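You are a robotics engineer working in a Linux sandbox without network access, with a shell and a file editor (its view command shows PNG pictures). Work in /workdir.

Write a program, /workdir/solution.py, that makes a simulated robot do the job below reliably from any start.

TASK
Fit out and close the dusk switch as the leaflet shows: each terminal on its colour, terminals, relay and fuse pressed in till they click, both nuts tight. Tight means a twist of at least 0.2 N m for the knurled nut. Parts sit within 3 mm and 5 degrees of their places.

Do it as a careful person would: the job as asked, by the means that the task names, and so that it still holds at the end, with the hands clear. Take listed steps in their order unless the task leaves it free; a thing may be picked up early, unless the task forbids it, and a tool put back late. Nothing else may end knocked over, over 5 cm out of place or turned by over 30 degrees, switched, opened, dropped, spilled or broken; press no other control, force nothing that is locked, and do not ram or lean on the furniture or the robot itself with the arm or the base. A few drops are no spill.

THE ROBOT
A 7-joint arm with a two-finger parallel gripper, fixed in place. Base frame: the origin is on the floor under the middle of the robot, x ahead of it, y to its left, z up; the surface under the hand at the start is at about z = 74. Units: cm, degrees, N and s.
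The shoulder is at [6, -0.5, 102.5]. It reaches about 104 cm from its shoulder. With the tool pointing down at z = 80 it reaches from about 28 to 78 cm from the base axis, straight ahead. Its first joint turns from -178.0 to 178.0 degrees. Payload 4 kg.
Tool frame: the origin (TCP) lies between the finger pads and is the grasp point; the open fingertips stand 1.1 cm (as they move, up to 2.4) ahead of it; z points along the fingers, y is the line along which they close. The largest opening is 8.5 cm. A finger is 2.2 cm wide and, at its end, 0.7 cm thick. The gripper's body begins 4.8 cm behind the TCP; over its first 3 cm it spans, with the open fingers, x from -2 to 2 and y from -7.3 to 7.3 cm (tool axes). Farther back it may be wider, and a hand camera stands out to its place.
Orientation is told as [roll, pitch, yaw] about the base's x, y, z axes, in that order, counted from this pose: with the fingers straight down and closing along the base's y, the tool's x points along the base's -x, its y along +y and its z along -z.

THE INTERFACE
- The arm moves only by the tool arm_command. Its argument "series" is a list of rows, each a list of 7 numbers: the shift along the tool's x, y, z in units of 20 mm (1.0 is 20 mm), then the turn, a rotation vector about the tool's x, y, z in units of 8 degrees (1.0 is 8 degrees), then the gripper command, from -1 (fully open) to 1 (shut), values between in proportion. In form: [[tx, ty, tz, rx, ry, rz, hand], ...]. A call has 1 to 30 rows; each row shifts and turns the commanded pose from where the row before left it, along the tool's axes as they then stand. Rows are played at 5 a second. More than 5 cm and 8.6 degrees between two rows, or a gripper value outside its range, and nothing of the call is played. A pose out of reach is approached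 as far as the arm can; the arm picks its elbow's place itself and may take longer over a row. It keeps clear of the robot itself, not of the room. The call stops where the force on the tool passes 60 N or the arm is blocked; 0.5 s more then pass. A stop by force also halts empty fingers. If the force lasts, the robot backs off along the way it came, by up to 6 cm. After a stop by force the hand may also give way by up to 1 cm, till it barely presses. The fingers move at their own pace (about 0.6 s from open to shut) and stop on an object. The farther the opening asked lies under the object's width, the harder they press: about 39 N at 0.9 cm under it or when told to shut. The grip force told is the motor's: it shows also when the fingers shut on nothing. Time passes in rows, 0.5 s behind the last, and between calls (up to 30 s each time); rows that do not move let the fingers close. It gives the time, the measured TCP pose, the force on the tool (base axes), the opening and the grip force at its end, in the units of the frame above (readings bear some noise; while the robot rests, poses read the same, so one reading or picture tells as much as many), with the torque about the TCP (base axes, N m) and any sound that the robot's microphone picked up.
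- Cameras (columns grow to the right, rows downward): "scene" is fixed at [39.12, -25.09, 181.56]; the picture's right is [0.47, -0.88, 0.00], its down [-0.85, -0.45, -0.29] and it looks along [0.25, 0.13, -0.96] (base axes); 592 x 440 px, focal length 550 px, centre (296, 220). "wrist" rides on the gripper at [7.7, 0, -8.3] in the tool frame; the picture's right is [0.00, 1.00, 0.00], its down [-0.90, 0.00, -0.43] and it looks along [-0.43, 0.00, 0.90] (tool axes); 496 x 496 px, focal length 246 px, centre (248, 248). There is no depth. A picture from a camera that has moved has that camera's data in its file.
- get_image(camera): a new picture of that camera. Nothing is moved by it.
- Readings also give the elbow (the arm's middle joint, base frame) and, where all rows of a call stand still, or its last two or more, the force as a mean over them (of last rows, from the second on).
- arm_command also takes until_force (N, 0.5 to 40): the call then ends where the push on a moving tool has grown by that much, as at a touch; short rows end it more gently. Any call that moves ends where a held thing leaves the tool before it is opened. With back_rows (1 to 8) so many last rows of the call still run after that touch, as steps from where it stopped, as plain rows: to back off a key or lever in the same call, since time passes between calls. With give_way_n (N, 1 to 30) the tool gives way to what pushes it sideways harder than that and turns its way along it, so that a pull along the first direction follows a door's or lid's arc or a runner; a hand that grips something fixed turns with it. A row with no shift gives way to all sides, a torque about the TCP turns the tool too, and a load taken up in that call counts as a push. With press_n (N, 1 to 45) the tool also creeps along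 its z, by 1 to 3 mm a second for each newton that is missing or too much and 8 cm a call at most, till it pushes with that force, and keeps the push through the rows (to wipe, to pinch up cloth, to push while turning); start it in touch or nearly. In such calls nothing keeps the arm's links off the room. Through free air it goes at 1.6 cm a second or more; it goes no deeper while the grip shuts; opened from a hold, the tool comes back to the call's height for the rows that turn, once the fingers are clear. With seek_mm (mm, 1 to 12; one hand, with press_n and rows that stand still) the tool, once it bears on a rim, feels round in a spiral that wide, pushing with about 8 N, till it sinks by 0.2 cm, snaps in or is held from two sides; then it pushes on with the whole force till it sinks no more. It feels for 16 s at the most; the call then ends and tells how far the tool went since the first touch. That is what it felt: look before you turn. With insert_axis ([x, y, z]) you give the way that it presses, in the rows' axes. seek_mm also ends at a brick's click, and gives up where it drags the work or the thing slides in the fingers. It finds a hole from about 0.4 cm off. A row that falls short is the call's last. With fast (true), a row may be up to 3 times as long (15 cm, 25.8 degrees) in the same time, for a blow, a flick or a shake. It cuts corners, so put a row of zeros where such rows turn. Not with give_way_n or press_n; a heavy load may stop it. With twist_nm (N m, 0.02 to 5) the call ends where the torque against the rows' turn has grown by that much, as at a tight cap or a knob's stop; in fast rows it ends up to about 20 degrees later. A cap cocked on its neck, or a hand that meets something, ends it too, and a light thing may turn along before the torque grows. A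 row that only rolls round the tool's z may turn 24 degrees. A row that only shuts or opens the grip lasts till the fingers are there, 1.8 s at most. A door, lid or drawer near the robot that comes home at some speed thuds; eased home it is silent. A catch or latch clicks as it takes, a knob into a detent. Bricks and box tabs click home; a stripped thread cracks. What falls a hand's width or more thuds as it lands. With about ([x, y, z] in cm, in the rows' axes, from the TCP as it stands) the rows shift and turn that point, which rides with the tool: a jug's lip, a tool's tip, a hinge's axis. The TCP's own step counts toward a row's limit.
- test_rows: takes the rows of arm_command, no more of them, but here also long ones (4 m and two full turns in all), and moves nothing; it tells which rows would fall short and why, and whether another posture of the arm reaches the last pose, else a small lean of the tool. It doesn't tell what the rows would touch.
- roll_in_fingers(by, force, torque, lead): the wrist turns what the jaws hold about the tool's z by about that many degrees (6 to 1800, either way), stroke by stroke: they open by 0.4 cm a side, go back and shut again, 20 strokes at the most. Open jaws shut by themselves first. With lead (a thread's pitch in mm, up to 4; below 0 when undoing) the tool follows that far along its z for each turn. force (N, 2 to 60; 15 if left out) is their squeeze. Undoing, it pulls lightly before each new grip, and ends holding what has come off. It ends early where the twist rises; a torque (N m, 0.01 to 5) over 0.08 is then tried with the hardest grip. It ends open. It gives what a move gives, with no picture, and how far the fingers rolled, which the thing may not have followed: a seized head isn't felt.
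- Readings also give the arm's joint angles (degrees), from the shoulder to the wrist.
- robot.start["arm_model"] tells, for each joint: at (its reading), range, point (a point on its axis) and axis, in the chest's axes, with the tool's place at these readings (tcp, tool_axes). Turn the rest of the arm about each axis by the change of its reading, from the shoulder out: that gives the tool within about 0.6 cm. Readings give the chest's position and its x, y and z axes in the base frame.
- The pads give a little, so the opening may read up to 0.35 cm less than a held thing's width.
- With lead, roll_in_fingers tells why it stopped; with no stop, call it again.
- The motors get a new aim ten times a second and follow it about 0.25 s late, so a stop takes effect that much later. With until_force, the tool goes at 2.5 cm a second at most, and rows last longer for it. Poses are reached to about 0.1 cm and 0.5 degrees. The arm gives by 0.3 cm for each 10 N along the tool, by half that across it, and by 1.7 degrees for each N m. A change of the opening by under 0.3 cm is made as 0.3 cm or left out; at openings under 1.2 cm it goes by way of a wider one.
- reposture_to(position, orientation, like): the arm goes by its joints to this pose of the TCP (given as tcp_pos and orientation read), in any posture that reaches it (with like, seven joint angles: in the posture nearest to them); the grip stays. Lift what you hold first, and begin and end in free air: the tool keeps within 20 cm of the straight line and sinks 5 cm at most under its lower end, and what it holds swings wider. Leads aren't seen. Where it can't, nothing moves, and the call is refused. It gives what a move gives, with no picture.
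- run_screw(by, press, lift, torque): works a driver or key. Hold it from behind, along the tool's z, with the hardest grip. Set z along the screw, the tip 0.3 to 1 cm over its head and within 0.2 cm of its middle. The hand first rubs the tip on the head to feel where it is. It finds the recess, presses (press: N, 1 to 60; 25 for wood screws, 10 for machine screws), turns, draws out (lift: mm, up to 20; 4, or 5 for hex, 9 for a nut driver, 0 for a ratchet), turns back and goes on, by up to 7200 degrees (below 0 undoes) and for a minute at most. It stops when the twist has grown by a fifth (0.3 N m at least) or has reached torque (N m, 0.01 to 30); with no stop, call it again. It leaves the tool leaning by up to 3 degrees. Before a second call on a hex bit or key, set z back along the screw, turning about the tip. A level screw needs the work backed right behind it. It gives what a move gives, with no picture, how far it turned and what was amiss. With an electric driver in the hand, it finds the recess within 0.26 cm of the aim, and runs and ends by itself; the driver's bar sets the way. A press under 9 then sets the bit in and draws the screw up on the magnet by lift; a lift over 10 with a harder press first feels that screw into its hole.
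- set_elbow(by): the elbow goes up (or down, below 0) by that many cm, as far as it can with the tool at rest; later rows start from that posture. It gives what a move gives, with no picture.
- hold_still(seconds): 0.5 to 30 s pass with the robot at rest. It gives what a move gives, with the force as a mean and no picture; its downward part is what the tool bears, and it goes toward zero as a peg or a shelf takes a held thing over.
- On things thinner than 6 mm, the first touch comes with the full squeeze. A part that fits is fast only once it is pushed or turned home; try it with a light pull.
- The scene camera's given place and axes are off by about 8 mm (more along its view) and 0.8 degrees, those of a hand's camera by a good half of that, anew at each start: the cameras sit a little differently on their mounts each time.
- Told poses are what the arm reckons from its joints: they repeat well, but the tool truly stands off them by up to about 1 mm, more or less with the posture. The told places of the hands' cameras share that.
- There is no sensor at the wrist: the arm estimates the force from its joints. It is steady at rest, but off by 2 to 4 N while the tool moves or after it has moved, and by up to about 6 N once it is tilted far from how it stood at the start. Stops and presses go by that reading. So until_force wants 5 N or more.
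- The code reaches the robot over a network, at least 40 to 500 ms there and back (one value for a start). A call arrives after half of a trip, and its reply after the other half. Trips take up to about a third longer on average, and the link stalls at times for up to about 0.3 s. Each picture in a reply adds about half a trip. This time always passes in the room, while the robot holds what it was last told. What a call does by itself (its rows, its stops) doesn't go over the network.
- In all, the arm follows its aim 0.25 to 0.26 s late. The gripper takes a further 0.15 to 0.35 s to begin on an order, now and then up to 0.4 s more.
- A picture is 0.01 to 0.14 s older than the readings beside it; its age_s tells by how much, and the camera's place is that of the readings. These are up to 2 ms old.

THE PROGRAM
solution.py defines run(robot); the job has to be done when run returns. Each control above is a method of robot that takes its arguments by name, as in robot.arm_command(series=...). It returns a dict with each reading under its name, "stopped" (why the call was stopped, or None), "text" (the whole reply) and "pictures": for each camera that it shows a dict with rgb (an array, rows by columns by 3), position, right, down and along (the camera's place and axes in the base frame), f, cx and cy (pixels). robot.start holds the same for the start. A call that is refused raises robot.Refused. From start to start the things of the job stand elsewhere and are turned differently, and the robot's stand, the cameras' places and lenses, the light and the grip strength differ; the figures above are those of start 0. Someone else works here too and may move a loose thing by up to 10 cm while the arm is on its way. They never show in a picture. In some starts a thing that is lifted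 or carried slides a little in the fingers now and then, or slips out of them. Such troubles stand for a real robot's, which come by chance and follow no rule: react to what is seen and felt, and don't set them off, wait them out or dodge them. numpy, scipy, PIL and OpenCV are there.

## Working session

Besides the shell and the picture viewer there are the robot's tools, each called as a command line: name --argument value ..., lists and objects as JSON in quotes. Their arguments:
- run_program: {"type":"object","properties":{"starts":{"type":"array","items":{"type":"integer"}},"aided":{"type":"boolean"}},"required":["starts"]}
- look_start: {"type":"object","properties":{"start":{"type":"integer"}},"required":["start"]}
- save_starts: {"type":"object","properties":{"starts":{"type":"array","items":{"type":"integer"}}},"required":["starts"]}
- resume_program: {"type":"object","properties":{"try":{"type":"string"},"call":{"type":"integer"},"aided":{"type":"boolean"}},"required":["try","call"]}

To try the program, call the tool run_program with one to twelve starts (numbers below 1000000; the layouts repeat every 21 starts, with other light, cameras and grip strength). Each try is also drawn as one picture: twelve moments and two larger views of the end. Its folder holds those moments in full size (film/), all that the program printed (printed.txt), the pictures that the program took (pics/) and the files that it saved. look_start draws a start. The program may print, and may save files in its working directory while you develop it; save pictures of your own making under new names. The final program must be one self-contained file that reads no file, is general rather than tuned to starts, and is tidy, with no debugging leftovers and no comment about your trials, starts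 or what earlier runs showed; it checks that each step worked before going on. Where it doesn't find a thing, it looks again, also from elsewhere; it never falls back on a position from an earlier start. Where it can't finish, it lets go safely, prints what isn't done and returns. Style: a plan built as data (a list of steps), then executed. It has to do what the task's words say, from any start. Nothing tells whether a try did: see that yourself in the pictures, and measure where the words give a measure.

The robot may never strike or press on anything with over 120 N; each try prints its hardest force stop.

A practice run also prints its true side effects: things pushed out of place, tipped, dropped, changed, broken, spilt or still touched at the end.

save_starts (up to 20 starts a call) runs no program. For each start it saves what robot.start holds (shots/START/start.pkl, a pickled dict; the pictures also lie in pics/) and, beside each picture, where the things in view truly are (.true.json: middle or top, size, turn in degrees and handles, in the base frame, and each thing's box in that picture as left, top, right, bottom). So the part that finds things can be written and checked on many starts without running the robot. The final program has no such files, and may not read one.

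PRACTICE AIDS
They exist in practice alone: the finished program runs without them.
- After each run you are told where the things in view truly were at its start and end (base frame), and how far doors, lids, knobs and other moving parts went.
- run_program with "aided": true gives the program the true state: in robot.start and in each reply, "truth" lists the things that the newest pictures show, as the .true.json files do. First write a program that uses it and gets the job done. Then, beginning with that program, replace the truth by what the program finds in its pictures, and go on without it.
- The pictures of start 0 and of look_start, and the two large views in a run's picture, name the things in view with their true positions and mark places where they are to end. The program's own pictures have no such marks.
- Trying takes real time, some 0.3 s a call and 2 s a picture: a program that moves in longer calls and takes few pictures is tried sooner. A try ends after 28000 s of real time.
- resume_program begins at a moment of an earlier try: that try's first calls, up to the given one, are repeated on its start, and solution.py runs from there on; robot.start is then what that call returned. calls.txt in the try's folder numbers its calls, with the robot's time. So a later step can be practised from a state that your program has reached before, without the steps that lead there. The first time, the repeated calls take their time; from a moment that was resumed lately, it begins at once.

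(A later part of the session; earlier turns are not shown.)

```bash
cd /workdir; cat src/f_scout* src/i_run*
```

```text
# ----------------------------------------------------------------------------- looking around
LEVEL_ROLLS = (-20, 0, 20, 160, 180, 200)
CLOSE_SIDES = ((180, 30), (65, 30), (295, 30), (0, 30), (125, 45), (235, 45), (180, 5))
CASE_SIDES = ((180, 30, 300), (90, 22, 40), (0, 10, 130), (270, 22, 220))
BOARDS = {'electrics board': ELECTRICS_BOARD, 'closing board': CLOSING_BOARD}


class Scout:
    """Finds the things of the job with the hand camera and keeps the world up to date."""

    def __init__(self, arm):
        self.arm, self.world = arm, arm.world
        self.bays = {}

    def pictures(self, *looks):
        views = [view for view in (self.arm.look(*look) for look in looks) if view]
        if not views:
            raise Trouble('the arm has no free way to a view')
        return views

    def assembly(self):
        """The shape of the case with what has been fitted to it."""
        shapes = [(CASE, np.zeros(3)), *((PARTS[name].kind.shape, seat[:3, 3]) for name, seat in self.world.fitted.items())]
        return Shape(np.concatenate([shape.solids + np.r_[place, 0, 0, 0, 0] for shape, place in shapes]),
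                     [shape.edges + place for shape, place in shapes], spacing=CASE.spacing)

    def track(self, name, views):
        """Whether the pictures show a large thing about where it was; a small shift is followed."""
        thing = self.world.things.get(name)
        if not thing:
            return False
        support, T = best_fit(thing.shape, [thing.pose], views, blockers=self.world.others(name))
        if support < 0.4 or np.greater(gap(T, thing.pose), (1, 4)).any():
            return False
        if np.greater(gap(T, thing.pose), (0.2, 1)).any():
            self.world.move(name, T)
        return True

    def follow_case(self, views):
        """Measures the case in the pictures of a part that is in it, so that both share the same errors."""
        shape, loose = self.assembly(), self.world.loose()
        T = fit_edges(shape, self.world.things['case'].pose, views, LEVEL, (6, 4, 3, 2, 1.5), loose)
        if edge_support(shape, T, views, loose) > 0.5:
            self.world.move('case', T)

    def find_case(self):
        """Finds the leaflet and the case from afar, then measures the case from close by."""
        for y in (-12, 10, -34):
            views = self.pictures(((66, y, TABLE), 180, 28, 46, LEVEL_ROLLS), ((78, y, TABLE), 180, 42, 46, LEVEL_ROLLS))
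            if not self.bays:
                self.arm.camera.balance(views[:1], GRID_POINTS[20:130:3, ::3].reshape(-1, 3) + TABLE * Z)
            support, T = find_leaflet(views)
            if support > 0.4:
                self.world.put('leaflet', LEAFLET, T)
            pale = top_view(views[:1], 'pale', TABLE + 1.5, self.world.others(*PARTS, *BOARDS))
            guesses = [flat_pose(x, y, TABLE, yaw + quarter) for x, y, yaw in find_rectangles(pale, (17, 13.6))
                       for quarter in (0, 90, 180, 270)]
            support, T = best_fit(self.assembly(), guesses, views[:1], blockers=self.world.loose())
            if support > 0.35 and self.measure_case(T):
                return
        raise Trouble("the case wasn't found")

    def view_case(self):
        """Pictures of the case from four sides; they are kept with it, to tell later what has fallen into it."""
        case = self.world.things['case']
        case.views = self.pictures(*((case.pose[:3, 3] + 2 * Z, bearing, slant, 22, (roll - 20, roll, roll + 20))
                                     for bearing, slant, roll in CASE_SIDES))
        return case.views

    def measure_case(self, T):
        """Fits the case and the camera's seat to pictures from four sides, and reads the bays' colours."""
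        earlier = dict(self.world.things), self.world.middle, self.arm.camera.seat
        self.world.put('case', CASE, T)
        self.world.middle = T[:3, 3]
        views, shape, loose = self.view_case(), self.assembly(), self.world.loose()
        T = fit_edges(shape, T, views, (3, 3, 0.05, 0, 0, 0.5), (14, 12, 10, 8, 6, 4, 3, 2, 2, 1.5), loose, calibrate=not self.bays)
        if len(views) < 3 or edge_support(shape, T, views, loose) < 0.45:
            self.world.things, self.world.middle, self.arm.camera.seat = earlier
            return False
        self.world.move('case', T)
        if not self.bays:
            bare_table = T[:3, 3] + np.array(list(itertools.product((-16, -14, -12, 12, 14, 16), range(-7, 8), [0])))
            self.arm.camera.balance(views, bare_table, self.world.others())
            self.bays = max((dict(zip(order, BAYS_X)) for order in itertools.permutations(('yellow', 'black', 'red'))),
                            key=lambda bays: sum(self.mark_support(colour, x, views) for colour, x in bays.items()))
        return True

    def mark_support(self, colour, x, views):
        """How much of a colour the floor shows on both sides of a bay."""
        case = self.world.things['case']
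        points = apply(case.pose, [(x + dx, y, FLOOR + 0.05) for dx in (-0.3, 0, 0.3) for y in (-2.5, -2.2, 2.2, 2.5)])
        return sum(sample(view.tint(colour), view.pixels(points)[None])[0] @ in_sight(view, points, [case]) for view in views)

    def lid_sightings(self, views):
        """Fits of the lid: lying flat, by its pale top; then anyhow, by its dark collar, also on the case."""
        pale = top_view(views, 'pale', TABLE + 3.4, self.world.others(*PARTS, *BOARDS))
        for x, y, yaw in find_rectangles(pale, (14, 9)):
            yield best_fit(LID, [flat_pose(x, y, TABLE + z, yaw) for z in (0, BOARD_TOP)], views, (3, 3, 0.5, 0.02, 0.02, 0.5))
        yield fit_lid(find_blobs(views, 'black', self.world, range(2, 9), ())[:8], views)
        views = self.pictures(*((self.world.middle + 4 * Z, bearing, slant, 30) for bearing, slant, _ in CASE_SIDES))
        collars = find_blobs(views, 'black', self.world, range(4, 11), ())
        yield fit_lid([spot for spot in collars if np.linalg.norm(spot - self.world.middle) < 17][:8], views)

    def find_lid(self, views):
        self.world.things.pop('lid', None)
        for support, T in self.lid_sightings(views):
            if support > 0.45 and self.world.at_work(T[:3, 3]) and abs(self.world.clearance(LID, T, BOARDS)) < 2.5:
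                self.world.put('lid', LID, T)
                if self.inspect(PARTS['lid']):
                    return True
        return False

    def find_boards(self, views):
        places = find_rectangles(top_view(views, 'board', TABLE + BOARD_TOP, self.world.others(*PARTS, *BOARDS)), (22, 28), 4)
        for name in BOARDS:
            if not self.track(name, views):
                self.world.things.pop(name, None)
        for name, shape in BOARDS.items():
            if name not in self.world.things:
                taken = [self.world.things[other].pose[:2, 3] for other in BOARDS if other in self.world.things]
                guesses = [flat_pose(x, y, TABLE, yaw + half) for x, y, yaw in places for half in (0, 180)
                           if all(np.linalg.norm(other - (x, y)) > 20 for other in taken)]
                support, T = best_fit(shape, guesses, views, blockers=self.world.others())
                if support > 0.45:
                    self.world.put(name, shape, T)

    def close_ups(self, spot, distance=17):
        """Pictures of a spot from one side after another."""
        for bearing, slant in CLOSE_SIDES:
            view = self.arm.look(spot, heading(spot) + bearing, slant, distance)
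            if view and in_sight(view, spot[None] + 1.2 * unit(view.eye - spot), self.world.others(*PARTS))[0]:
                yield view

    def inspect(self, part):
        """Measures a part anew from close by; it is struck from the world if it isn't near its last place."""
        guess, kind, views = self.world.things[part.name].pose, part.kind, []
        middle = apply(guess, kind.body[:3])
        for view in self.close_ups(middle, 14 + 2 * kind.body[3:6].max()):
            views.append(view)
            if len(views) >= 2:
                found = refit(kind, part.colour, guess, views, self.world, [part.name])
                merit, T = prefer_level(kind, part.colour, found, views, self.world, [part.name])
                if merit > (0.72 if kind is LID_KIND or self.world.over_case(middle) else 0.85) and kind.same(T, guess, 1, 15):
                    if kind is not LID_KIND:
                        T = best_way_round(kind, part.colour, T, views, self.world, [part.name])
                    self.world.put(part.name, kind.shape, T, views)
                    if self.world.over_case(middle):
                        self.follow_case(views)
                    return True
            if len(views) >= 3:
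                break
        del self.world.things[part.name]
        return part.name != 'lid' and self.identify(part.colour, middle, views) and part.name in self.world.things

    def identify(self, colour, spot, views=()):
        """Looks which missing part of that colour lies at a spot, and puts it into the world."""
        wanted = {part.kind: part for part in reversed(self.world.missing()) if part.colour == colour}
        views, more = list(views), self.close_ups(spot)
        merit = 0
        while view := next(more, None):
            views.append(view)
            if len(views) >= 3:
                (merit, T, lead), kind = max(((locate(kind, colour, spot, views, self.world), kind) for kind in wanted),
                                             key=lambda found: found[0][0])
                if merit < 0.6 or (merit > 0.85 and lead > 0.06) or len(views) >= 6:
                    break
        if merit < 0.78 or any(np.linalg.norm(thing.pose[:3, 3] - T[:3, 3]) < 1 for thing in self.world.others()):
            return False
        self.world.put(wanted[kind].name, kind.shape, T, views)
        return True

    def seems_gone(self, part, views):
        """Whether the pictures that show a small part's place show nothing of its colour there."""
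        points = apply(self.world.things[part.name].pose, part.kind.skin[0] * 0.7)
        shown = [sample(view.tint(part.colour), view.pixels(points)[None]).mean() for view in views
                 if in_sight(view, points[::20], self.world.others(part.name)).all()]
        return bool(shown) and max(shown) < -0.4

    def search_rounds(self):
        """Looks at the table: on both sides of the case first, then at its front, from other sides and farther off."""
        centre = self.world.things['case'].pose[:3, 3]
        front = np.r_[40, centre[1:]]
        yield [(centre + y * Y + 2 * X, bearing, 14, 36, rolls) for y in (25, -25)
               for bearing, rolls in ((200, (80, 90, 100)), (160, (260, 270, 280)))]
        yield [(centre + 25 * Y, 130, 25, 30), *((front + y * Y, 0, 10, 30) for y in (28, 0, -28)), (centre - 25 * Y, 230, 25, 30)]
        yield [(centre + (x, y, 0), 180 + 2 * y, 20, 30) for x in (-18, 12) for y in (40, 14, -14, -40)]

    def clues(self, views, levels, blockers):
        """Colours of missing parts with spots where they show, for as long as such parts are missing."""
        for colour in dict.fromkeys(part.colour for part in self.world.missing() if part.name != 'lid'):
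            for spot in find_blobs(views, colour, self.world, levels, blockers)[:6]:
                if (any(part.colour == colour for part in self.world.missing())
                        and all(np.linalg.norm(thing.pose[:3, 3] - spot) > 1.6 for thing in self.world.loose())):
                    yield colour, spot

    def search_case(self):
        """Looks for missing parts in and on the case, by what has changed there since its last pictures."""
        case, views = self.world.things['case'], []
        for earlier in case.views:
            self.arm.travel(earlier.tool)
            views.append(self.arm.picture())
            views[-1].discount(earlier, case.pose[:3, 3] + 2.5 * Z)
        levels = (0.8, 1.6, 7.4) if 'lid' in self.world.fitted else np.arange(0.8, 5.7, 0.8)
        for colour, spot in self.clues(views, levels, ()):
            if np.linalg.norm(spot - case.pose[:3, 3]) < 14:
                self.identify(colour, spot, views)

    def survey(self):
        """Makes sure that the world knows where everything is; the hand stays high till the lid is found."""
        if not self.bays:
            self.find_case()
        for looks in self.search_rounds():
            views = self.pictures(*looks)
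            if not ('lid' in self.world.fitted or self.track('lid', views) or self.find_lid(views)):
                continue
            if not self.track('case', views):
                self.find_case()
            self.find_boards(views)
            for thing in self.world.loose():
                if thing.name != 'lid' and self.seems_gone(PARTS[thing.name], views):
                    self.inspect(PARTS[thing.name])
            tall = [thing for thing in self.world.others() if thing.name in ('case', 'lid', 'leaflet')]
            for colour, spot in self.clues(views, (0.9, 1.7, 2.5), tall):
                self.identify(colour, spot)
            if self.world.missing():
                self.search_case()
            if not self.world.missing() and BOARDS.keys() <= self.world.things.keys():
                return
# ----------------------------------------------------------------------------- the plan and its execution
ATTEMPTS = 16
MOST_BUMPS = 3
THREAD_PITCH = 1.0
TIGHT = 0.35


@dataclass
class Step:
    """Brings a part to its seat, a pose in the case's frame, and makes it fast there by a method of Job."""
    part: Part
    seat: np.ndarray
    fasten: object


class Job:
    """Carries out the steps, each of which checks its own result."""

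    def __init__(self, robot):
        self.world = World()
        self.arm = Arm(robot, self.world)
        self.scout = Scout(self.arm)
        self.planner = Planner(self.arm)
        self.hand = Hand(self.arm, self.planner)

    def place_of(self, step):
        return self.world.things['case'].pose @ step.seat

    def has_entered(self, step):
        """Whether the part, as last seen, sticks in its seat, be it only part of the way."""
        T = self.world.things[step.part.name].pose
        height = np.clip((T - self.place_of(step))[2, 3], 0, step.part.kind.entry - 0.2)
        return step.part.kind.same(T, shift(height * Z) @ self.place_of(step), 0.35, 14)

    def bring(self, step):
        """Regrasps the part till it can be brought to its seat, and lets it enter there; gives that last move."""
        part = step.part
        for _ in range(8):
            if part.name not in self.world.things or not self.scout.inspect(part):
                raise Trouble(f"the {part.name} isn't where it was")
            seats = [self.place_of(step) @ twin for twin in part.kind.twins]
            if self.has_entered(step):
                move = self.planner.regrip(part, seats)
                self.hand.grasp(part, move)
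                return move
            move = self.planner.next_move(part, seats)
            if not move:
                self.hand.drag(part, *self.planner.stroke(part))
                continue
            self.hand.grasp(part, move)
            self.hand.lift(part, move)
            if move.final:
                self.hand.insert(part, move, 'case')
                return move
            self.hand.set_down(part, move)
        raise Trouble(f"the {part.name} can't be turned upright")

    def click_in(self, step, move):
        arm = self.arm
        arm.push((14, 20, 25, 30), lambda: arm.clicked)
        self.hand.let_go(step.part, move)
        if not arm.clicked:
            self.hand.press(step.part, move.goal, (16, 26, 34, 40, 45, 45, 45), lambda: arm.clicked)
        if not arm.clicked:
            raise Trouble(f"the {step.part.name} didn't click")

    def slide_in(self, step, move):
        self.arm.push((10, 16, 24), lambda: self.hand.height_over(move.goal) < 0.12)
        self.hand.let_go(step.part, move)
        self.check_seat(step)

    def screw_on(self, step, move):
        """Runs the nut down till the torque is reached twice in a row."""
        arm, stops = self.arm, 0
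        for _ in range(8):
            if stops < 2:
                arm.call('roll_in_fingers', by=1800, force=15, torque=TIGHT, lead=THREAD_PITCH)
                stops = stops + 1 if 'rose to the torque' in str(arm.reading['stopped']) else 0
        self.hand.let_go(step.part, move)
        self.check_seat(step)
        if stops < 2:
            raise Trouble(f"the {step.part.name} didn't get tight")

    def check_seat(self, step):
        part = step.part
        if not self.scout.inspect(part) or not part.kind.same(self.world.things[part.name].pose, self.place_of(step), 0.25, 8):
            raise Trouble(f"the {part.name} isn't in its place")

    def do(self, step):
        step.fasten(self, step, self.bring(step))
        self.world.mark_fitted(step.part, step.seat)
        self.planner.used_spots.clear()
        self.arm.heard = ''

    def persist(self, action):
        """Tries an action till it works, with a new look round after each trouble; tells whether it worked."""
        for attempt in range(ATTEMPTS):
            try:
                if attempt:
                    self.hand.recover()
                    self.scout.survey()
                action()
                return True
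            except Trouble as trouble:
                print(f'Trouble: {trouble}')
                if self.arm.bumps > MOST_BUMPS:
                    break
        return False

    def withdraw(self):
        for action in (self.hand.recover, self.arm.go_home):
            with contextlib.suppress(Trouble):
                action()


def make_plan(bays):
    """The leaflet's steps; the middle terminal goes first, as the fingers wouldn't fit between the other two."""
    terminals = sorted(bays.items(), key=lambda bay: abs(bay[1] - BAYS_X[1]))
    return [
        *(Step(PARTS[f'{colour} terminal'], shift(x, 0, 3.1), Job.click_in) for colour, x in terminals),
        Step(PARTS['relay'], shift(*RELAY_XY, 4.18), Job.click_in),
        Step(PARTS['fuse'], shift(*FUSE_XY, 3.88), Job.click_in),
        Step(PARTS['first grommet'], shift(NOTCH_X, 0, 2.98), Job.slide_in),
        Step(PARTS['second grommet'], shift(-NOTCH_X, 0, 2.98), Job.slide_in),
        Step(PARTS['lid'], shift(0, 0, WALL_TOP), Job.slide_in),
        Step(PARTS['first nut'], shift(0, STUD_Y, 7.75), Job.screw_on),
        Step(PARTS['second nut'], shift(0, -STUD_Y, 7.75), Job.screw_on),
    ]


def run(robot):
    job = Job(robot)
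    job.arm.go_home()
    if job.persist(job.scout.survey):
        for step in make_plan(job.scout.bays):
            if not (job.persist(functools.partial(job.do, step)) and job.persist(job.scout.view_case)):
                break
    job.withdraw()
    undone = [name for name in PARTS if name not in job.world.fitted]
    print('Not fitted: ' + ', '.join(undone) if undone else 'The dusk switch is fitted out and closed.')
```

```bash
cd /workdir; cat src/d_arm*
```

```text
# ----------------------------------------------------------------------------- the arm
DOWN = turn(Y, 180)
CAMERA_IN_TOOL = shift(7.69, 0, -8.29) @ turn(Y, -25.47) @ turn(Z, 90)
WIDE_OPEN = 8.5
OUTWARD_GIVE = 0.009
ROCKING = np.array([0, 0, 0, -0.15, 0, 0.15, 0.15, 0, -0.15, 0])


class Trouble(Exception):
    """A step didn't work out; it may be tried again."""


class NoWay(Trouble):
    """The arm has no free way to a pose; nothing was moved."""


def spin(axes, angles):
    """Rotation matrices about one axis by many angles (radians)."""
    return Rotation.from_rotvec(np.multiply.outer(angles, axes)).as_matrix()


class Kinematics:
    """The arm's joints, from the model that the robot tells."""

    def __init__(self, start, world):
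        self.world = world
        model = start['arm_model']
        chest = pose(np.array(start['chest axes']).T, start['chest position'])
        self.zero = np.array(model['at'])
        self.limits = np.array(model['range'])
        self.limits[0] = -112, 112
        self.points = apply(chest, model['point'])
        self.axes = np.array([unit(chest[:3, :3] @ axis) for axis in model['axis']])
        self.tool = chest @ pose(Rotation.from_matrix(np.array(model['tool_axes']).T).as_matrix(), model['tcp'])
        self.shoulder = np.r_[self.points[0, :2], self.points[1, 2]]
        self.upper, self.fore, self.hand = 42.08, 31.43, 30.95

    def forward(self, q):
        """Tool poses, joint points and joint axes for rows of joint angles."""
        T = np.tile(np.eye(4), (len(q), 1, 1))
        points, axes = [], []
        for point, axis, angles in zip(self.points, self.axes, np.radians(q - self.zero).T):
            points.append(T[:, :3, :3] @ point + T[:, :3, 3])
            axes.append(T[:, :3, :3] @ axis)
            step = np.tile(np.eye(4), (len(q), 1, 1))
            step[:, :3, :3] = spin(axis, angles)
            step[:, :3, 3] = point - step[:, :3, :3] @ point
            T = T @ step
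        return T @ self.tool, np.stack(points, 1), np.stack(axes, 1)

    def postures(self, T):
        """Elbow-up postures for a tool pose, one for each swing of the elbow, and how awkward each is."""
        swing = np.radians(np.arange(-60, 61, 10))
        span = T[:3, 3] - self.hand * T[:3, 2] - self.shoulder
        far = np.linalg.norm(span)
        bend = (far ** 2 - self.upper ** 2 - self.fore ** 2) / (2 * self.upper * self.fore)
        if not -0.75 < bend < np.cos(np.radians(16)):
            return np.zeros((len(swing), 7)), np.full(len(swing), np.inf)
        ahead = span / far
        up = unit(Z - ahead[2] * ahead)
        along = (self.upper ** 2 - self.fore ** 2 + far ** 2) / (2 * far)
        elbow = ahead * along + np.sqrt(self.upper ** 2 - along ** 2) * (
            np.outer(np.cos(swing), up) + np.outer(np.sin(swing), np.cross(ahead, up)))
        R, q = np.tile(np.eye(3), (len(swing), 1, 1)), []
        for sense, link in ((1, elbow), (-1, span - elbow), (-1, T[:3, 2])):
            d = np.einsum('nji,nj->ni', R, np.broadcast_to(link, elbow.shape))
            about, off = np.arctan2(d[:, 1], d[:, 0]), np.arctan2(np.hypot(d[:, 0], d[:, 1]), d[:, 2])
            R = R @ spin(Z, about) @ spin(Y, off)
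            q += [sense * about, off]
        d = R.transpose(0, 2, 1) @ T[:3, 0]
        q = np.degrees(np.stack(q + [-np.arctan2(-d[:, 1], -d[:, 0])], 1))
        room = np.minimum(q - self.limits[:, 0], self.limits[:, 1] - q).min(1)
        cost = swing ** 2 + np.exp((12 - room) / 6) + np.exp((18 - q[:, 5]) / 6) + np.exp((bend - 0.95) / 0.04)
        cost += 0.5 * np.radians(q[:, 2]) ** 2 + 0.2 * np.radians(q[:, 4]) ** 2
        elbow += self.shoulder
        off_walls = np.minimum(self.world.off_walls(elbow), self.world.off_walls(self.shoulder + span))
        return q, np.where((room > 7) & (elbow[:, 2] > TABLE + 25) & (off_walls > 9), cost, np.inf)

    def effort(self, *poses):
        """How awkward it is to pass these poses in one posture; infinite where that can't be done."""
        return self.passage(poses)[1].min()

    def passage(self, poses):
        q, cost = self.postures(poses[0])
        for T in poses[1:]:
            other, other_cost = self.postures(T)
            cost = np.where(np.abs(other - q).max(1) < 75, np.maximum(cost, other_cost), np.inf)
        return q, cost

    def exact(self, q, T):
        """The joint angles near q that put the tool at T."""
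        for _ in range(5):
            (now,), (points,), (axes,) = self.forward(q[None])
            error = np.r_[(T[:3, 3] - now[:3, 3]) / 30, Rotation.from_matrix(T[:3, :3] @ now[:3, :3].T).as_rotvec()]
            J = np.r_[np.cross(axes, now[:3, 3] - points).T / 30, axes.T]
            q = q + np.degrees(J.T @ np.linalg.solve(J @ J.T + 1e-4 * np.eye(6), error))
        return q


class World:
    """Where the things stand, as far as they have been seen, and the seats of the parts that are fitted."""

    def __init__(self):
        self.things = {}
        self.fitted = {}
        self.middle = None

    def put(self, name, shape, T, views=()):
        self.things[name] = Thing(name, shape, T, tuple(views))

    def move(self, name, T):
        """Gives a thing a new pose; what is fitted to the case goes with it."""
        self.things[name].pose = T
        for part, seat in self.fitted.items():
            self.things[part].pose = self.things['case'].pose @ seat

    def mark_fitted(self, part, seat):
        self.fitted[part.name] = seat
        self.put(part.name, part.kind.shape, self.things['case'].pose @ seat)

    def missing(self):
        return [part for part in PARTS.values() if part.name not in self.things]

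    def loose(self):
        return [thing for thing in self.others(*self.fitted) if thing.name in PARTS]

    def others(self, *names):
        return [thing for name, thing in self.things.items() if name not in names]

    def off_walls(self, points):
        """How far points are from what may stand behind and beside the table, in whose middle the case is."""
        if self.middle is None:
            return np.full(points.shape[:-1], np.inf)
        off = points - self.middle
        return np.minimum(36 - off[..., 0], 65 - np.abs(off[..., 1]))

    def at_work(self, points):
        """Which points are on the part of the table where things of the job can be."""
        off = points - self.middle
        in_reach = np.linalg.norm(points[..., :2], axis=-1) < 98
        return in_reach & (points[..., 0] > 25) & (off[..., 0] < 26) & (np.abs(off[..., 1]) < 54)

    def over_case(self, point):
        return bool((np.abs(apply(inv(self.things['case'].pose), point))[:2] < (8, 7)).all())

    def ground(self, point):
        """The height of the table or board under a point."""
        boards = [thing for thing in self.others() if thing.name.endswith('board')]
        return TABLE + BOARD_TOP * any((np.abs(apply(inv(b.pose), point)) < b.shape.high)[:2].all() for b in boards)

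    def clearance(self, shape, T, ignore=(), enough=3.0):
        """The least distance of a shape from the table, the walls and the things, counted up to enough."""
        things, back = self.others(*ignore), inv(T)
        corners = apply(T, shape.corners)
        least = min(enough, corners[:, 2].min() - TABLE, self.off_walls(corners).min())
        middles = np.reshape([apply(back @ thing.pose, thing.shape.middle) for thing in things], (-1, 3))
        for thing, away in zip(things, shape.distance(middles)):
            if least >= 0 and away - thing.shape.radius < least:
                between = back @ thing.pose
                least = thing.shape.nearest(apply(inv(between), shape.probes), least)
                least = shape.nearest(apply(between, thing.shape.corners), least)
        return least


class Arm:
    """Moves the tool and keeps the newest readings."""

    def __init__(self, robot, world):
        self.robot, self.world = robot, world
        self.kinematics = Kinematics(robot.start, world)
        self.camera = Camera()
        self.reading = robot.start
        self.asked = WIDE_OPEN
        self.load = None
        self.heard = ''
        self.bumps = 0

    @property
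    def tool(self):
        R = Rotation.from_euler('xyz', self.reading['orientation'], degrees=True).as_matrix()
        return pose(R, self.reading['tcp_pos']) @ DOWN

    @property
    def opening(self):
        return self.reading['gripper_width']

    @property
    def clicked(self):
        """Whether something has snapped home, and not come out again, since the sounds were last forgotten."""
        return self.heard.rfind('snap') > self.heard.rfind('pop')

    @property
    def joints(self):
        return np.array(self.reading['joint angles'])

    def call(self, control, **arguments):
        try:
            self.reading = getattr(self.robot, control)(**arguments)
        except self.robot.Refused as refusal:
            raise NoWay(f'{control} was refused: {refusal}') from refusal
        self.heard += str(self.reading.get('heard', ''))
        self.bumps += 'passed its limit' in str(self.reading['stopped'])
        return self.reading

    def play(self, rows, **options):
        """Plays rows of six numbers (cm and degrees in the tool's axes) with the present grip."""
        grip = float(np.clip(1 - 2 * self.asked / WIDE_OPEN, -1, 1))
        series = [[float(v) for v in np.asarray(row) / (2, 2, 2, 8, 8, 8)] + [grip] for row in rows]
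        return self.call('arm_command', series=series, **options)

    def rest(self, rows=2, **options):
        return self.play(np.zeros((rows, 6)), **options)

    def grip(self, opening):
        self.asked = float(np.clip(opening, 0, WIDE_OPEN))
        return self.rest(4)

    def line(self, T, step=2.5, **options):
        """Goes straight to a pose by steps of at most that many cm; tells whether it went without a stop."""
        now = self.tool
        distance, angle = gap(now, T)
        count = int(np.clip(np.ceil(max(distance / step, angle / 5)), 1, 30))
        twist = Rotation.from_matrix(now[:3, :3].T @ T[:3, :3]).as_rotvec() / count
        stride = now[:3, :3].T @ (T[:3, 3] - now[:3, 3]) / count
        rows = [np.r_[Rotation.from_rotvec(-k * twist).apply(stride), np.degrees(twist)] for k in range(count)]
        return not self.play(rows, **options)['stopped']

    def settle(self, T, tolerance=0.06, step=2.5):
        """Goes straight to a pose in free air and corrects what the joints' friction leaves over."""
        for _ in range(4):
            if not self.line(T, step):
                raise Trouble(f"the arm stopped on its way: {self.reading['stopped']}")
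            distance, angle = gap(self.tool, T)
            if distance < tolerance and angle < 0.5:
                break
        if distance > 0.3 or angle > 1.5:
            raise Trouble('the arm fell short of a pose')

    def rise(self, height):
        self.line(shift(height * Z) @ self.tool, 1.0)

    def push(self, forces, is_home):
        """Presses along the tool with one force after another till the thing is home; tells whether it is.

        Under load the arm gives outward, which tips the thing and jams it. So each stage steers back over the
        point of the first touch, and the later ones rock about it.
        """
        touch, outward = self.tool[:3, 3], unit(self.tool[:3, 3] * (1, 1, 0)) @ self.tool[:3, :2]
        rows, steered, borne = np.zeros((len(ROCKING), 6)), np.zeros(6), 0
        for force in forces:
            if not is_home():
                rows[:, :2] = np.outer(ROCKING * (borne > 0), outward)
                rows[0, :2] += apply(inv(self.tool), touch)[:2] - OUTWARD_GIVE * (force - borne) * outward
                self.play(rows, press_n=force)
                steered, borne = steered + rows.sum(0), force
        if borne:
            self.play(np.outer([1 / 3, 1 / 3, 1 / 3, 0, 0], -steered), press_n=2)
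        return is_home()

    def clearance(self, T, opening=None, ignore=(), enough=3.0):
        """The room around the hand, and around what it holds, at a tool pose."""
        hand = hand_shape(round(self.opening if opening is None else opening, 1))
        room = self.world.clearance(hand, T, ignore, enough)
        if self.load:
            room = self.world.clearance(self.load.shape, T @ self.load.pose, ignore, room)
        return room

    def sweep_is_clear(self, q0, q1):
        """Whether the even turn of all joints from one posture to another passes through free air."""
        count = int(np.abs(q1 - q0).max() / 6) + 4
        tools = self.kinematics.forward(np.linspace(q0, q1, count))[0]
        path = tools[:, :3, 3]
        if np.linalg.norm(path - np.linspace(path[0], path[-1], count), axis=1).max() > 16:
            return False
        if path[:, 2].min() < min(path[0, 2], path[-1, 2]) - 4:
            return False
        room = min(2.5, 0.8 * self.clearance(tools[0]), 0.8 * self.clearance(tools[-1]))
        return room > 0.4 and all(self.clearance(T, enough=room) >= room for T in tools[1:-1])

    def routes(self, q):
        """Chains of postures from the present one to q, the shortest first."""
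        ends = []
        for posture in (self.joints, q):
            T = self.kinematics.forward(posture[None])[0][0]
            raised = [shift(0, 0, up) @ shift(-inward * unit(T[:3, 3] * (1, 1, 0))) @ T
                      for up, inward in ((7, 2), (14, 8))]
            ends.append([[]] + [[self.kinematics.exact(posture, R)] for R in raised if self.kinematics.effort(R) < np.inf])
        homes = [np.array([np.clip((self.joints[0] + q[0]) / 2, -30, 30), 15, 0, 88, 0, 77, roll])
                 for roll in ((self.joints[6] + q[6]) / 2, 0)]
        for middle in ([], homes[:1], homes[1:]):
            for first, last in itertools.product(*ends):
                yield first + middle + last + [q]

    def travel(self, T, *onward):
        """Goes through free air to T, in a posture that also suits the poses that are to follow."""
        postures, costs = self.kinematics.passage((T, *onward))
        costs = costs + np.abs(postures - self.joints).max(1) / 400
        for k in np.argsort(costs)[:min(3, np.isfinite(costs).sum())]:
            for route in self.routes(self.kinematics.exact(postures[k], T)):
                if all(self.sweep_is_clear(a, b) for a, b in zip([self.joints] + route, route)):
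                    with contextlib.suppress(NoWay):
                        for q in route:
                            self.reposture(q)
                        return
        raise NoWay('there is no free way for the arm')

    def go_home(self):
        """Goes to a posture high over the front of the table."""
        q = np.array([np.clip(heading(self.tool[:3, 3]), -30, 30), 15, 0, 88, 0, 77, self.joints[6]])
        self.reposture(q)

    def reposture(self, q):
        """Turns the joints to a posture; a long way that the robot refuses is gone in halves."""
        T = self.kinematics.forward(q[None])[0][0]
        angles = Rotation.from_matrix((T @ DOWN)[:3, :3]).as_euler('xyz', degrees=True)
        try:
            self.call('reposture_to', position=T[:3, 3].tolist(), orientation=angles.tolist(), like=q.tolist())
        except NoWay:
            if np.abs(q - self.joints).max() < 60:
                raise
            self.reposture((q + self.joints) / 2)
            self.reposture(q)
        if self.reading['stopped'] or gap(self.tool, T)[0] > 1.5:
            raise Trouble(f"the arm didn't arrive: {self.reading['stopped']}")

    def picture(self):
        self.rest(1)
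        picture = self.robot.get_image(camera='wrist')['pictures']['wrist']
        return View(picture, self.camera, self.tool, self.opening)

    def view_poses(self, point, bearing, slant, distance, rolls):
        """Tool poses from which the camera sees a point, slanted from the vertical towards a bearing."""
        towards = apply(turn(Z, bearing) @ turn(Y, slant), Z)
        eye = shift(point + distance * towards) @ turn(apply(turn(Z, bearing), Y), slant)
        aims = ((4, 0), (20, 0), (16, 22), (16, -22)) if distance < 30 else ((20, 0),)
        for roll, (pitch, side) in itertools.product(rolls, aims):
            yield eye @ turn(Z, roll) @ DOWN @ turn(Z, 90) @ turn(X, -pitch) @ turn(Y, side) @ inv(CAMERA_IN_TOOL)

    def look(self, point, bearing, slant, distance, rolls=range(0, 360, 20)):
        """A picture of a point from about that side, or None where the arm can't get there."""
        for slant, distance in ((slant, distance), (slant, distance + 3), (0.6 * slant, distance + 5)):
            options = []
            for T in self.view_poses(np.asarray(point, float), bearing, slant, distance, rolls):
                cost = self.kinematics.effort(T) + gap(self.tool, T)[1] / 60 + (lean(T @ DOWN) / 30) ** 2
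                options += [(cost, T)] if cost < np.inf else []
            for _, T in sorted(options, key=lambda option: option[0])[:25]:
                if self.clearance(T) > 2:
                    with contextlib.suppress(NoWay):
                        self.travel(T)
                        return self.picture()
        return None
```

```bash
cd /workdir; cat src/g_plan* 
```

```text
# ----------------------------------------------------------------------------- choosing grasps
# Play on each side of the open fingers and room around the hand, the most generous first.
MARGINS = ((0.6, 0.4), (0.45, 0.25), (0.3, 0.12), (0.2, 0.08))
STEEPEST = 66
EASY = 2.5


@dataclass
class Move:
    """Takes a part by a grasp (the tool's pose in its frame) to a goal, with the openings before and after.

    A final move ends in the part's seat. A pinch holds the part anyhow, and only serves to fetch it.
    """
    grasp: np.ndarray
    width: float
    opening: float
    release: float
    goal: np.ndarray
    final: bool = False
    pinch: bool = False


def way_up(tool):
    """The steepest way up that stays between the fingers."""
    return unit(Z - tool[2, 1] * tool[:3, 1])


def hover_over(tool):
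    """The pose from which the hand comes to a grasp, with the part in the camera's sight."""
    return shift(3 * way_up(tool)) @ tool @ shift(0, 0, -2.5)


def pinches(kind, T):
    """Tool poses that close on a part from any side, with their widths; the squarest and deepest first."""
    middle, found = apply(T, kind.body[:3]), []
    points = apply(T, kind.shape.probes) - middle
    for yaw, roll, pitch in itertools.product(range(0, 360, 10), (0, -5, 5, -10, 10, -16, 16, -24, 24), (0, -20, 20, -40, 40)):
        aim = turn(Z, yaw) @ DOWN @ turn(X, roll) @ turn(Y, pitch)
        local, askew = points @ aim[:3, :3], np.arccos(min(1, np.abs(aim[:3, 1] @ T[:3, :3]).max()))
        for side in (0, -0.6, 0.6, -1.2, 1.2):
            width = np.ptp(local[np.abs(local[:, 0] - side) < 1.3, 1])
            across, along = local[np.abs(local[:, 0] - side) < 1.0, 1:].T
            if not len(across) or not width - 0.2 < np.ptp(across) < WIDE_OPEN - 1.2:
                continue
            first_touch = max(along[across < across.min() + 0.3].min(), along[across > across.max() - 0.3].min())
            for overlap in (1.2, 0.8, 0.55, 0.3):
                reach = shift(side, (across.min() + across.max()) / 2, first_touch + overlap - fingertip(width))
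                cost = 3 * askew - 0.6 * overlap + abs(pitch) / 100 + 0.4 * abs(side)
                found.append((cost, shift(middle) @ aim @ reach, width))
    return [pinch[1:] for pinch in sorted(found, key=itemgetter(0))]


def touches(kind, T):
    """Random tool poses, leaning more and more, in which the shut fingertips rest on a part's body."""
    tips, points = Shape(finger_solids(0)), apply(T, np.r_[kind.skin[0], outline(kind.body)[:, 0]])
    for slant in np.linspace(0, 30, 3000):
        bearing, yaw = RANDOM.uniform(0, 360, 2)
        aim = turn(Z, bearing) @ turn(Y, slant) @ turn(Z, yaw) @ DOWN @ shift(0, 0, -fingertip(0))
        tool = shift(*(T[:2, 3] + RANDOM.uniform(-1.2, 1.2, 2)), points[:, 2].max() + 0.8) @ aim
        for _ in range(6):
            away = tips.distance(apply(inv(tool), points)).min()
            tool = shift(-away * Z) @ tool
        if away < 0.03:
            yield tool


class Planner:
    """Finds the next move that brings a part nearer to its seat: to it, onto its feet, or to a better place."""

    def __init__(self, arm):
        self.kinematics, self.world = arm.kinematics, arm.world
        self.failed_grips, self.used_spots = [], []
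        self.known_fits, self.spots = {}, []

    def next_move(self, part, seats):
        """The roomiest move or, for a part just put down, the one that gets it farthest; None if it can't be gripped."""
        T = self.world.things[part.name].pose
        T = shift(0, 0, max(0, TABLE - apply(T, part.kind.shape.corners)[:, 2].min())) @ T
        self.prepare(part, T)
        stands = self.stands(part)
        at_seat = next((margin for margin in MARGINS
                        if any(self.transfer(part, seat, [seat], margin, margin, final=True) for seat in seats[:2])), None)
        if not at_seat:
            raise Trouble(f"the hand has no room at the {part.name}'s place")

        def seating(margin, start):
            return self.transfer(part, start, seats, margin, at_seat, final=True)

        def standing(margin, start):
            return self.transfer(part, start, stands, margin, margin, functools.partial(seating, margin))

        def bedding(margin, start, ahead=True):
            onward = functools.partial(standing, margin) if ahead else None
            moves = (self.transfer(part, start, beds, margin, margin, onward) for beds in self.beds(part, start))
            return next(filter(None, moves), None)

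        ways = seating, standing, bedding
        options = list(itertools.product(MARGINS[:-1], ways))
        if self.used_spots and np.linalg.norm(self.used_spots[-1] - T[:3, 3]) < 1.5:
            options.sort(key=lambda option: ways.index(option[1]))
        move = next(filter(None, (way(margin, T) for margin, way in options)), None)
        return move or bedding(MARGINS[1], T, ahead=False) or self.fetch(part, T)

    def regrip(self, part, seats):
        """A move that takes hold of a part which already sticks in its seat."""
        T = self.world.things[part.name].pose
        self.prepare(part, T)
        self.failed_grips.clear()
        seat = min(seats, key=lambda seat: gap(T, seat)[1])
        for margin in MARGINS:
            if move := self.transfer(part, T, [seat], margin, margin, final=True):
                return move
        raise Trouble(f"the hand has no room at the {part.name}'s place")

    def prepare(self, part, T):
        """Forgets what was worked out for an earlier state of the table, and chooses free spots, off the table's edge."""
        places = np.array([(x, self.world.middle[1] + y, TABLE) for x in range(33, 60, 3) for y in range(-39, 40, 3)])
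        clear = np.min([thing.shape.distance(apply(inv(thing.pose), places + Z)) for thing in self.world.others(part.name)], 0)
        merit = (np.minimum(clear - part.kind.shape.high[:2].max(), 8) - 0.03 * np.linalg.norm(places - T[:3, 3], axis=1)
                 - 0.2 * np.abs(np.linalg.norm(places[:, :2], axis=1) - 48) - 0.4 * np.maximum(39 - places[:, 0], 0)
                 - 2 * sum(np.linalg.norm(places - spot, axis=1) < 6 for spot in self.used_spots[:-1]))
        self.known_fits, self.spots = {}, []
        for spot in places[np.argsort(-merit)]:
            if len(self.spots) < 4 and all(np.linalg.norm(spot - other) > 9 for other in self.spots):
                self.spots.append(spot)

    def effort(self, tool):
        return self.kinematics.effort(shift(3 * Z) @ hover_over(tool), tool)

    def put_down(self, part, goals, grasp, width):
        """The goal at which the hand can most easily let go of a part held by that grasp, or None."""
        ranked = sorted((self.effort(goal @ grasp) + (lean(goal @ grasp @ DOWN) / 45) ** 2 + k / 100, k) for k, goal in enumerate(goals))
        return next((goals[k] for cost, k in ranked if cost < 2 * EASY and self.hand_fits(part, goals[k] @ grasp, width, MARGINS[2])), None)

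    def fetch(self, part, T):
        """A move that pinches a part which can't be grasped squarely, and puts it down at a free spot as it lies."""
        goals = self.rests(part, pose(T[:3, :3]), range(0, 360, 30))
        for (tool, width), margin in itertools.product(pinches(part.kind, T), MARGINS[1::2]):
            if self.can_grip(part, tool, width, margin):
                goal = self.put_down(part, goals, inv(T) @ tool, width)
                if goal is not None:
                    return Move(inv(T) @ tool, width, width + 2 * margin[0], width + 0.6, goal, pinch=True)
        return None

    def stroke(self, part):
        """A tool pose that sets the shut fingertips on a part, and a free way along which to drag it to more room."""
        T, shape = self.world.things[part.name].pose, part.kind.shape

        def room(way, rise=0):
            """The room around the part at the end of a way, on which it may ride up a little."""
            return self.world.clearance(shape, shift(way + (0.2 + 0.6 * np.linalg.norm(way) + rise) * Z) @ T, [part.name])

        ways = [apply(turn(Z, bearing), length * X) for length in (0.6, 1.2, 2, 2.8) for bearing in range(0, 360, 15)]
        ways = [way for way in ways if all(room(k * way) > 0 for k in (0.25, 0.5, 1))]
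        ways.sort(key=lambda way: 0.15 * RANDOM.normal() - room(way, 0.6))
        tools = itertools.islice((tool for tool in touches(part.kind, T) if self.can_grip(part, tool, 0, MARGINS[3])), 25)
        for way, tool in itertools.product(ways, tools):
            if all(self.can_grip(part, shift(k * way) @ tool, 0, MARGINS[3]) for k in (1, 0.5)):
                return tool, shift(way)
        raise Trouble(f'there is no way to grip the {part.name}')

    def aside(self, part, T, grasp, width):
        """A move that puts a held part down on whichever side suits the hand, or lets it go just over the table."""
        self.prepare(part, T)
        goals = [] if part.kind is FUSE_KIND else self.stands(part)
        goals += [*itertools.chain(*self.beds(part, T)), *self.rests(part, pose(T[:3, :3]), range(0, 360, 45))]
        for height in (0, 0.4, 1, 2.5):
            goal = self.put_down(part, [shift(height * Z) @ goal for goal in goals], grasp, width)
            if goal is not None:
                return Move(grasp, width, width + 0.6, width + 0.6, goal, pinch=True)
        raise Trouble(f'there is no place to put the {part.name} down')

    def rests(self, part, stance, yaws):
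        """Poses in which the part rests on the free spots, turned by yaws from the robot's line of sight."""
        height = -apply(stance, part.kind.shape.corners)[:, 2].min()
        poses = [shift(spot + height * Z) @ turn(Z, heading(spot) + yaw) @ stance for spot in self.spots for yaw in yaws]
        return [T for T in poses if self.world.clearance(part.kind.shape, shift(Z) @ T, [part.name]) > 0.9]

    def stands(self, part):
        """Poses in which the part stands upright; the fuse does so only in the board's slot."""
        if part.kind is FUSE_KIND:
            board = self.world.things.get('electrics board')
            return [board.pose @ FUSE_POCKET @ twin for twin in part.kind.twins] if board else []
        return self.rests(part, np.eye(4), range(0, 360, 30))

    def beds(self, part, T):
        """For each side that the part can lie on, its present one first: poses with its top to the left or right."""
        for side in sorted(part.kind.sides, key=lambda side: -T[2, :3] @ side):
            top = unit(Z - side[2] * side)
            yield self.rests(part, pose(np.array([top, np.cross(side, top), side])), (100, -100, 125, -125, 75, -75))

    def candidates(self, part, start, goal, final):
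        """Indices of the grasps that keep the hand over the table at both poses, the most promising first."""
        grasps = part.kind.grasps
        cost = -grasps.firmness
        for T, steepest in ((start, STEEPEST), (goal, 1 if final else STEEPEST)):
            rows = T[2] @ grasps.tools
            leans = np.degrees(np.arccos(np.clip(-rows[:, 2], -1, 1)))
            floor = max(apply(T, part.kind.shape.corners)[:, 2].min(), TABLE)
            allowed = leans < steepest
            for width in np.unique(grasps.widths):
                these = allowed & (grasps.widths == width)
                allowed[these] = (rows[these, :3] @ hand_shape(round(width, 1)).corners.T).min(1) + rows[these, 3] > floor + 0.13
            cost = np.where(allowed, cost + 0.25 * (leans / 60) ** 2, np.inf)
        return np.argsort(cost)[:np.isfinite(cost).sum()]

    def hand_fits(self, part, tool, width, margin):
        """Whether the hand, shut on the part and open, has room at a pose and on its way there."""
        key = (tool.tobytes(), margin)
        if key not in self.known_fits:
            play, room = margin
            raised, hover = shift(room * way_up(tool)) @ tool, hover_over(tool)
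            places = [(raised, room), (tool, 0.08)] + [(shift(k * (hover - raised)[:3, 3]) @ raised, room) for k in (0.3, 0.6, 1)]
            self.known_fits[key] = all(self.world.clearance(hand_shape(round(opening, 1)), T, [part.name], least) >= least
                                       for T, least in places for opening in (width + 2 * play, width))
        return self.known_fits[key]

    def can_grip(self, part, tool, width, margin):
        return (not any(np.less(gap(tool, failed), (1, 12)).all() for failed in self.failed_grips)
                and self.effort(tool) < EASY and self.hand_fits(part, tool, width, margin))

    def transfer(self, part, start, goals, margin, goal_margin, onward=None, final=False):
        """The best move from a pose to one of some goals that all have the same side up, or None."""
        grasps = part.kind.grasps
        efforts, prospects = {}, {}

        def effort(k, tool):
            key = (k, *np.round(tool[:3, :3], 2).ravel())
            if key not in efforts:
                efforts[key] = self.effort(tool)
            return efforts[key]

        def has_prospects(k):
            if k not in prospects:
                prospects[k] = onward is None or onward(goals[k]) is not None
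            return prospects[k]

        for index in self.candidates(part, start, goals[0], final)[:2500] if goals else ():
            grasp, width = grasps.tools[index], grasps.widths[index]
            if effort(None, start @ grasp) > EASY or not self.can_grip(part, start @ grasp, width, margin):
                continue
            ranked = sorted((effort(k, goal @ grasp) + gap(start, goal)[1] / 500 + k / 100, k) for k, goal in enumerate(goals))
            for k in (k for cost, k in ranked if cost < EASY + 0.5 and prospects.get(k, True)):
                if self.hand_fits(part, goals[k] @ grasp, width, goal_margin) and has_prospects(k):
                    return Move(grasp, width, width + 2 * margin[0], width + 2 * goal_margin[0], goals[k], final)
        return None
```

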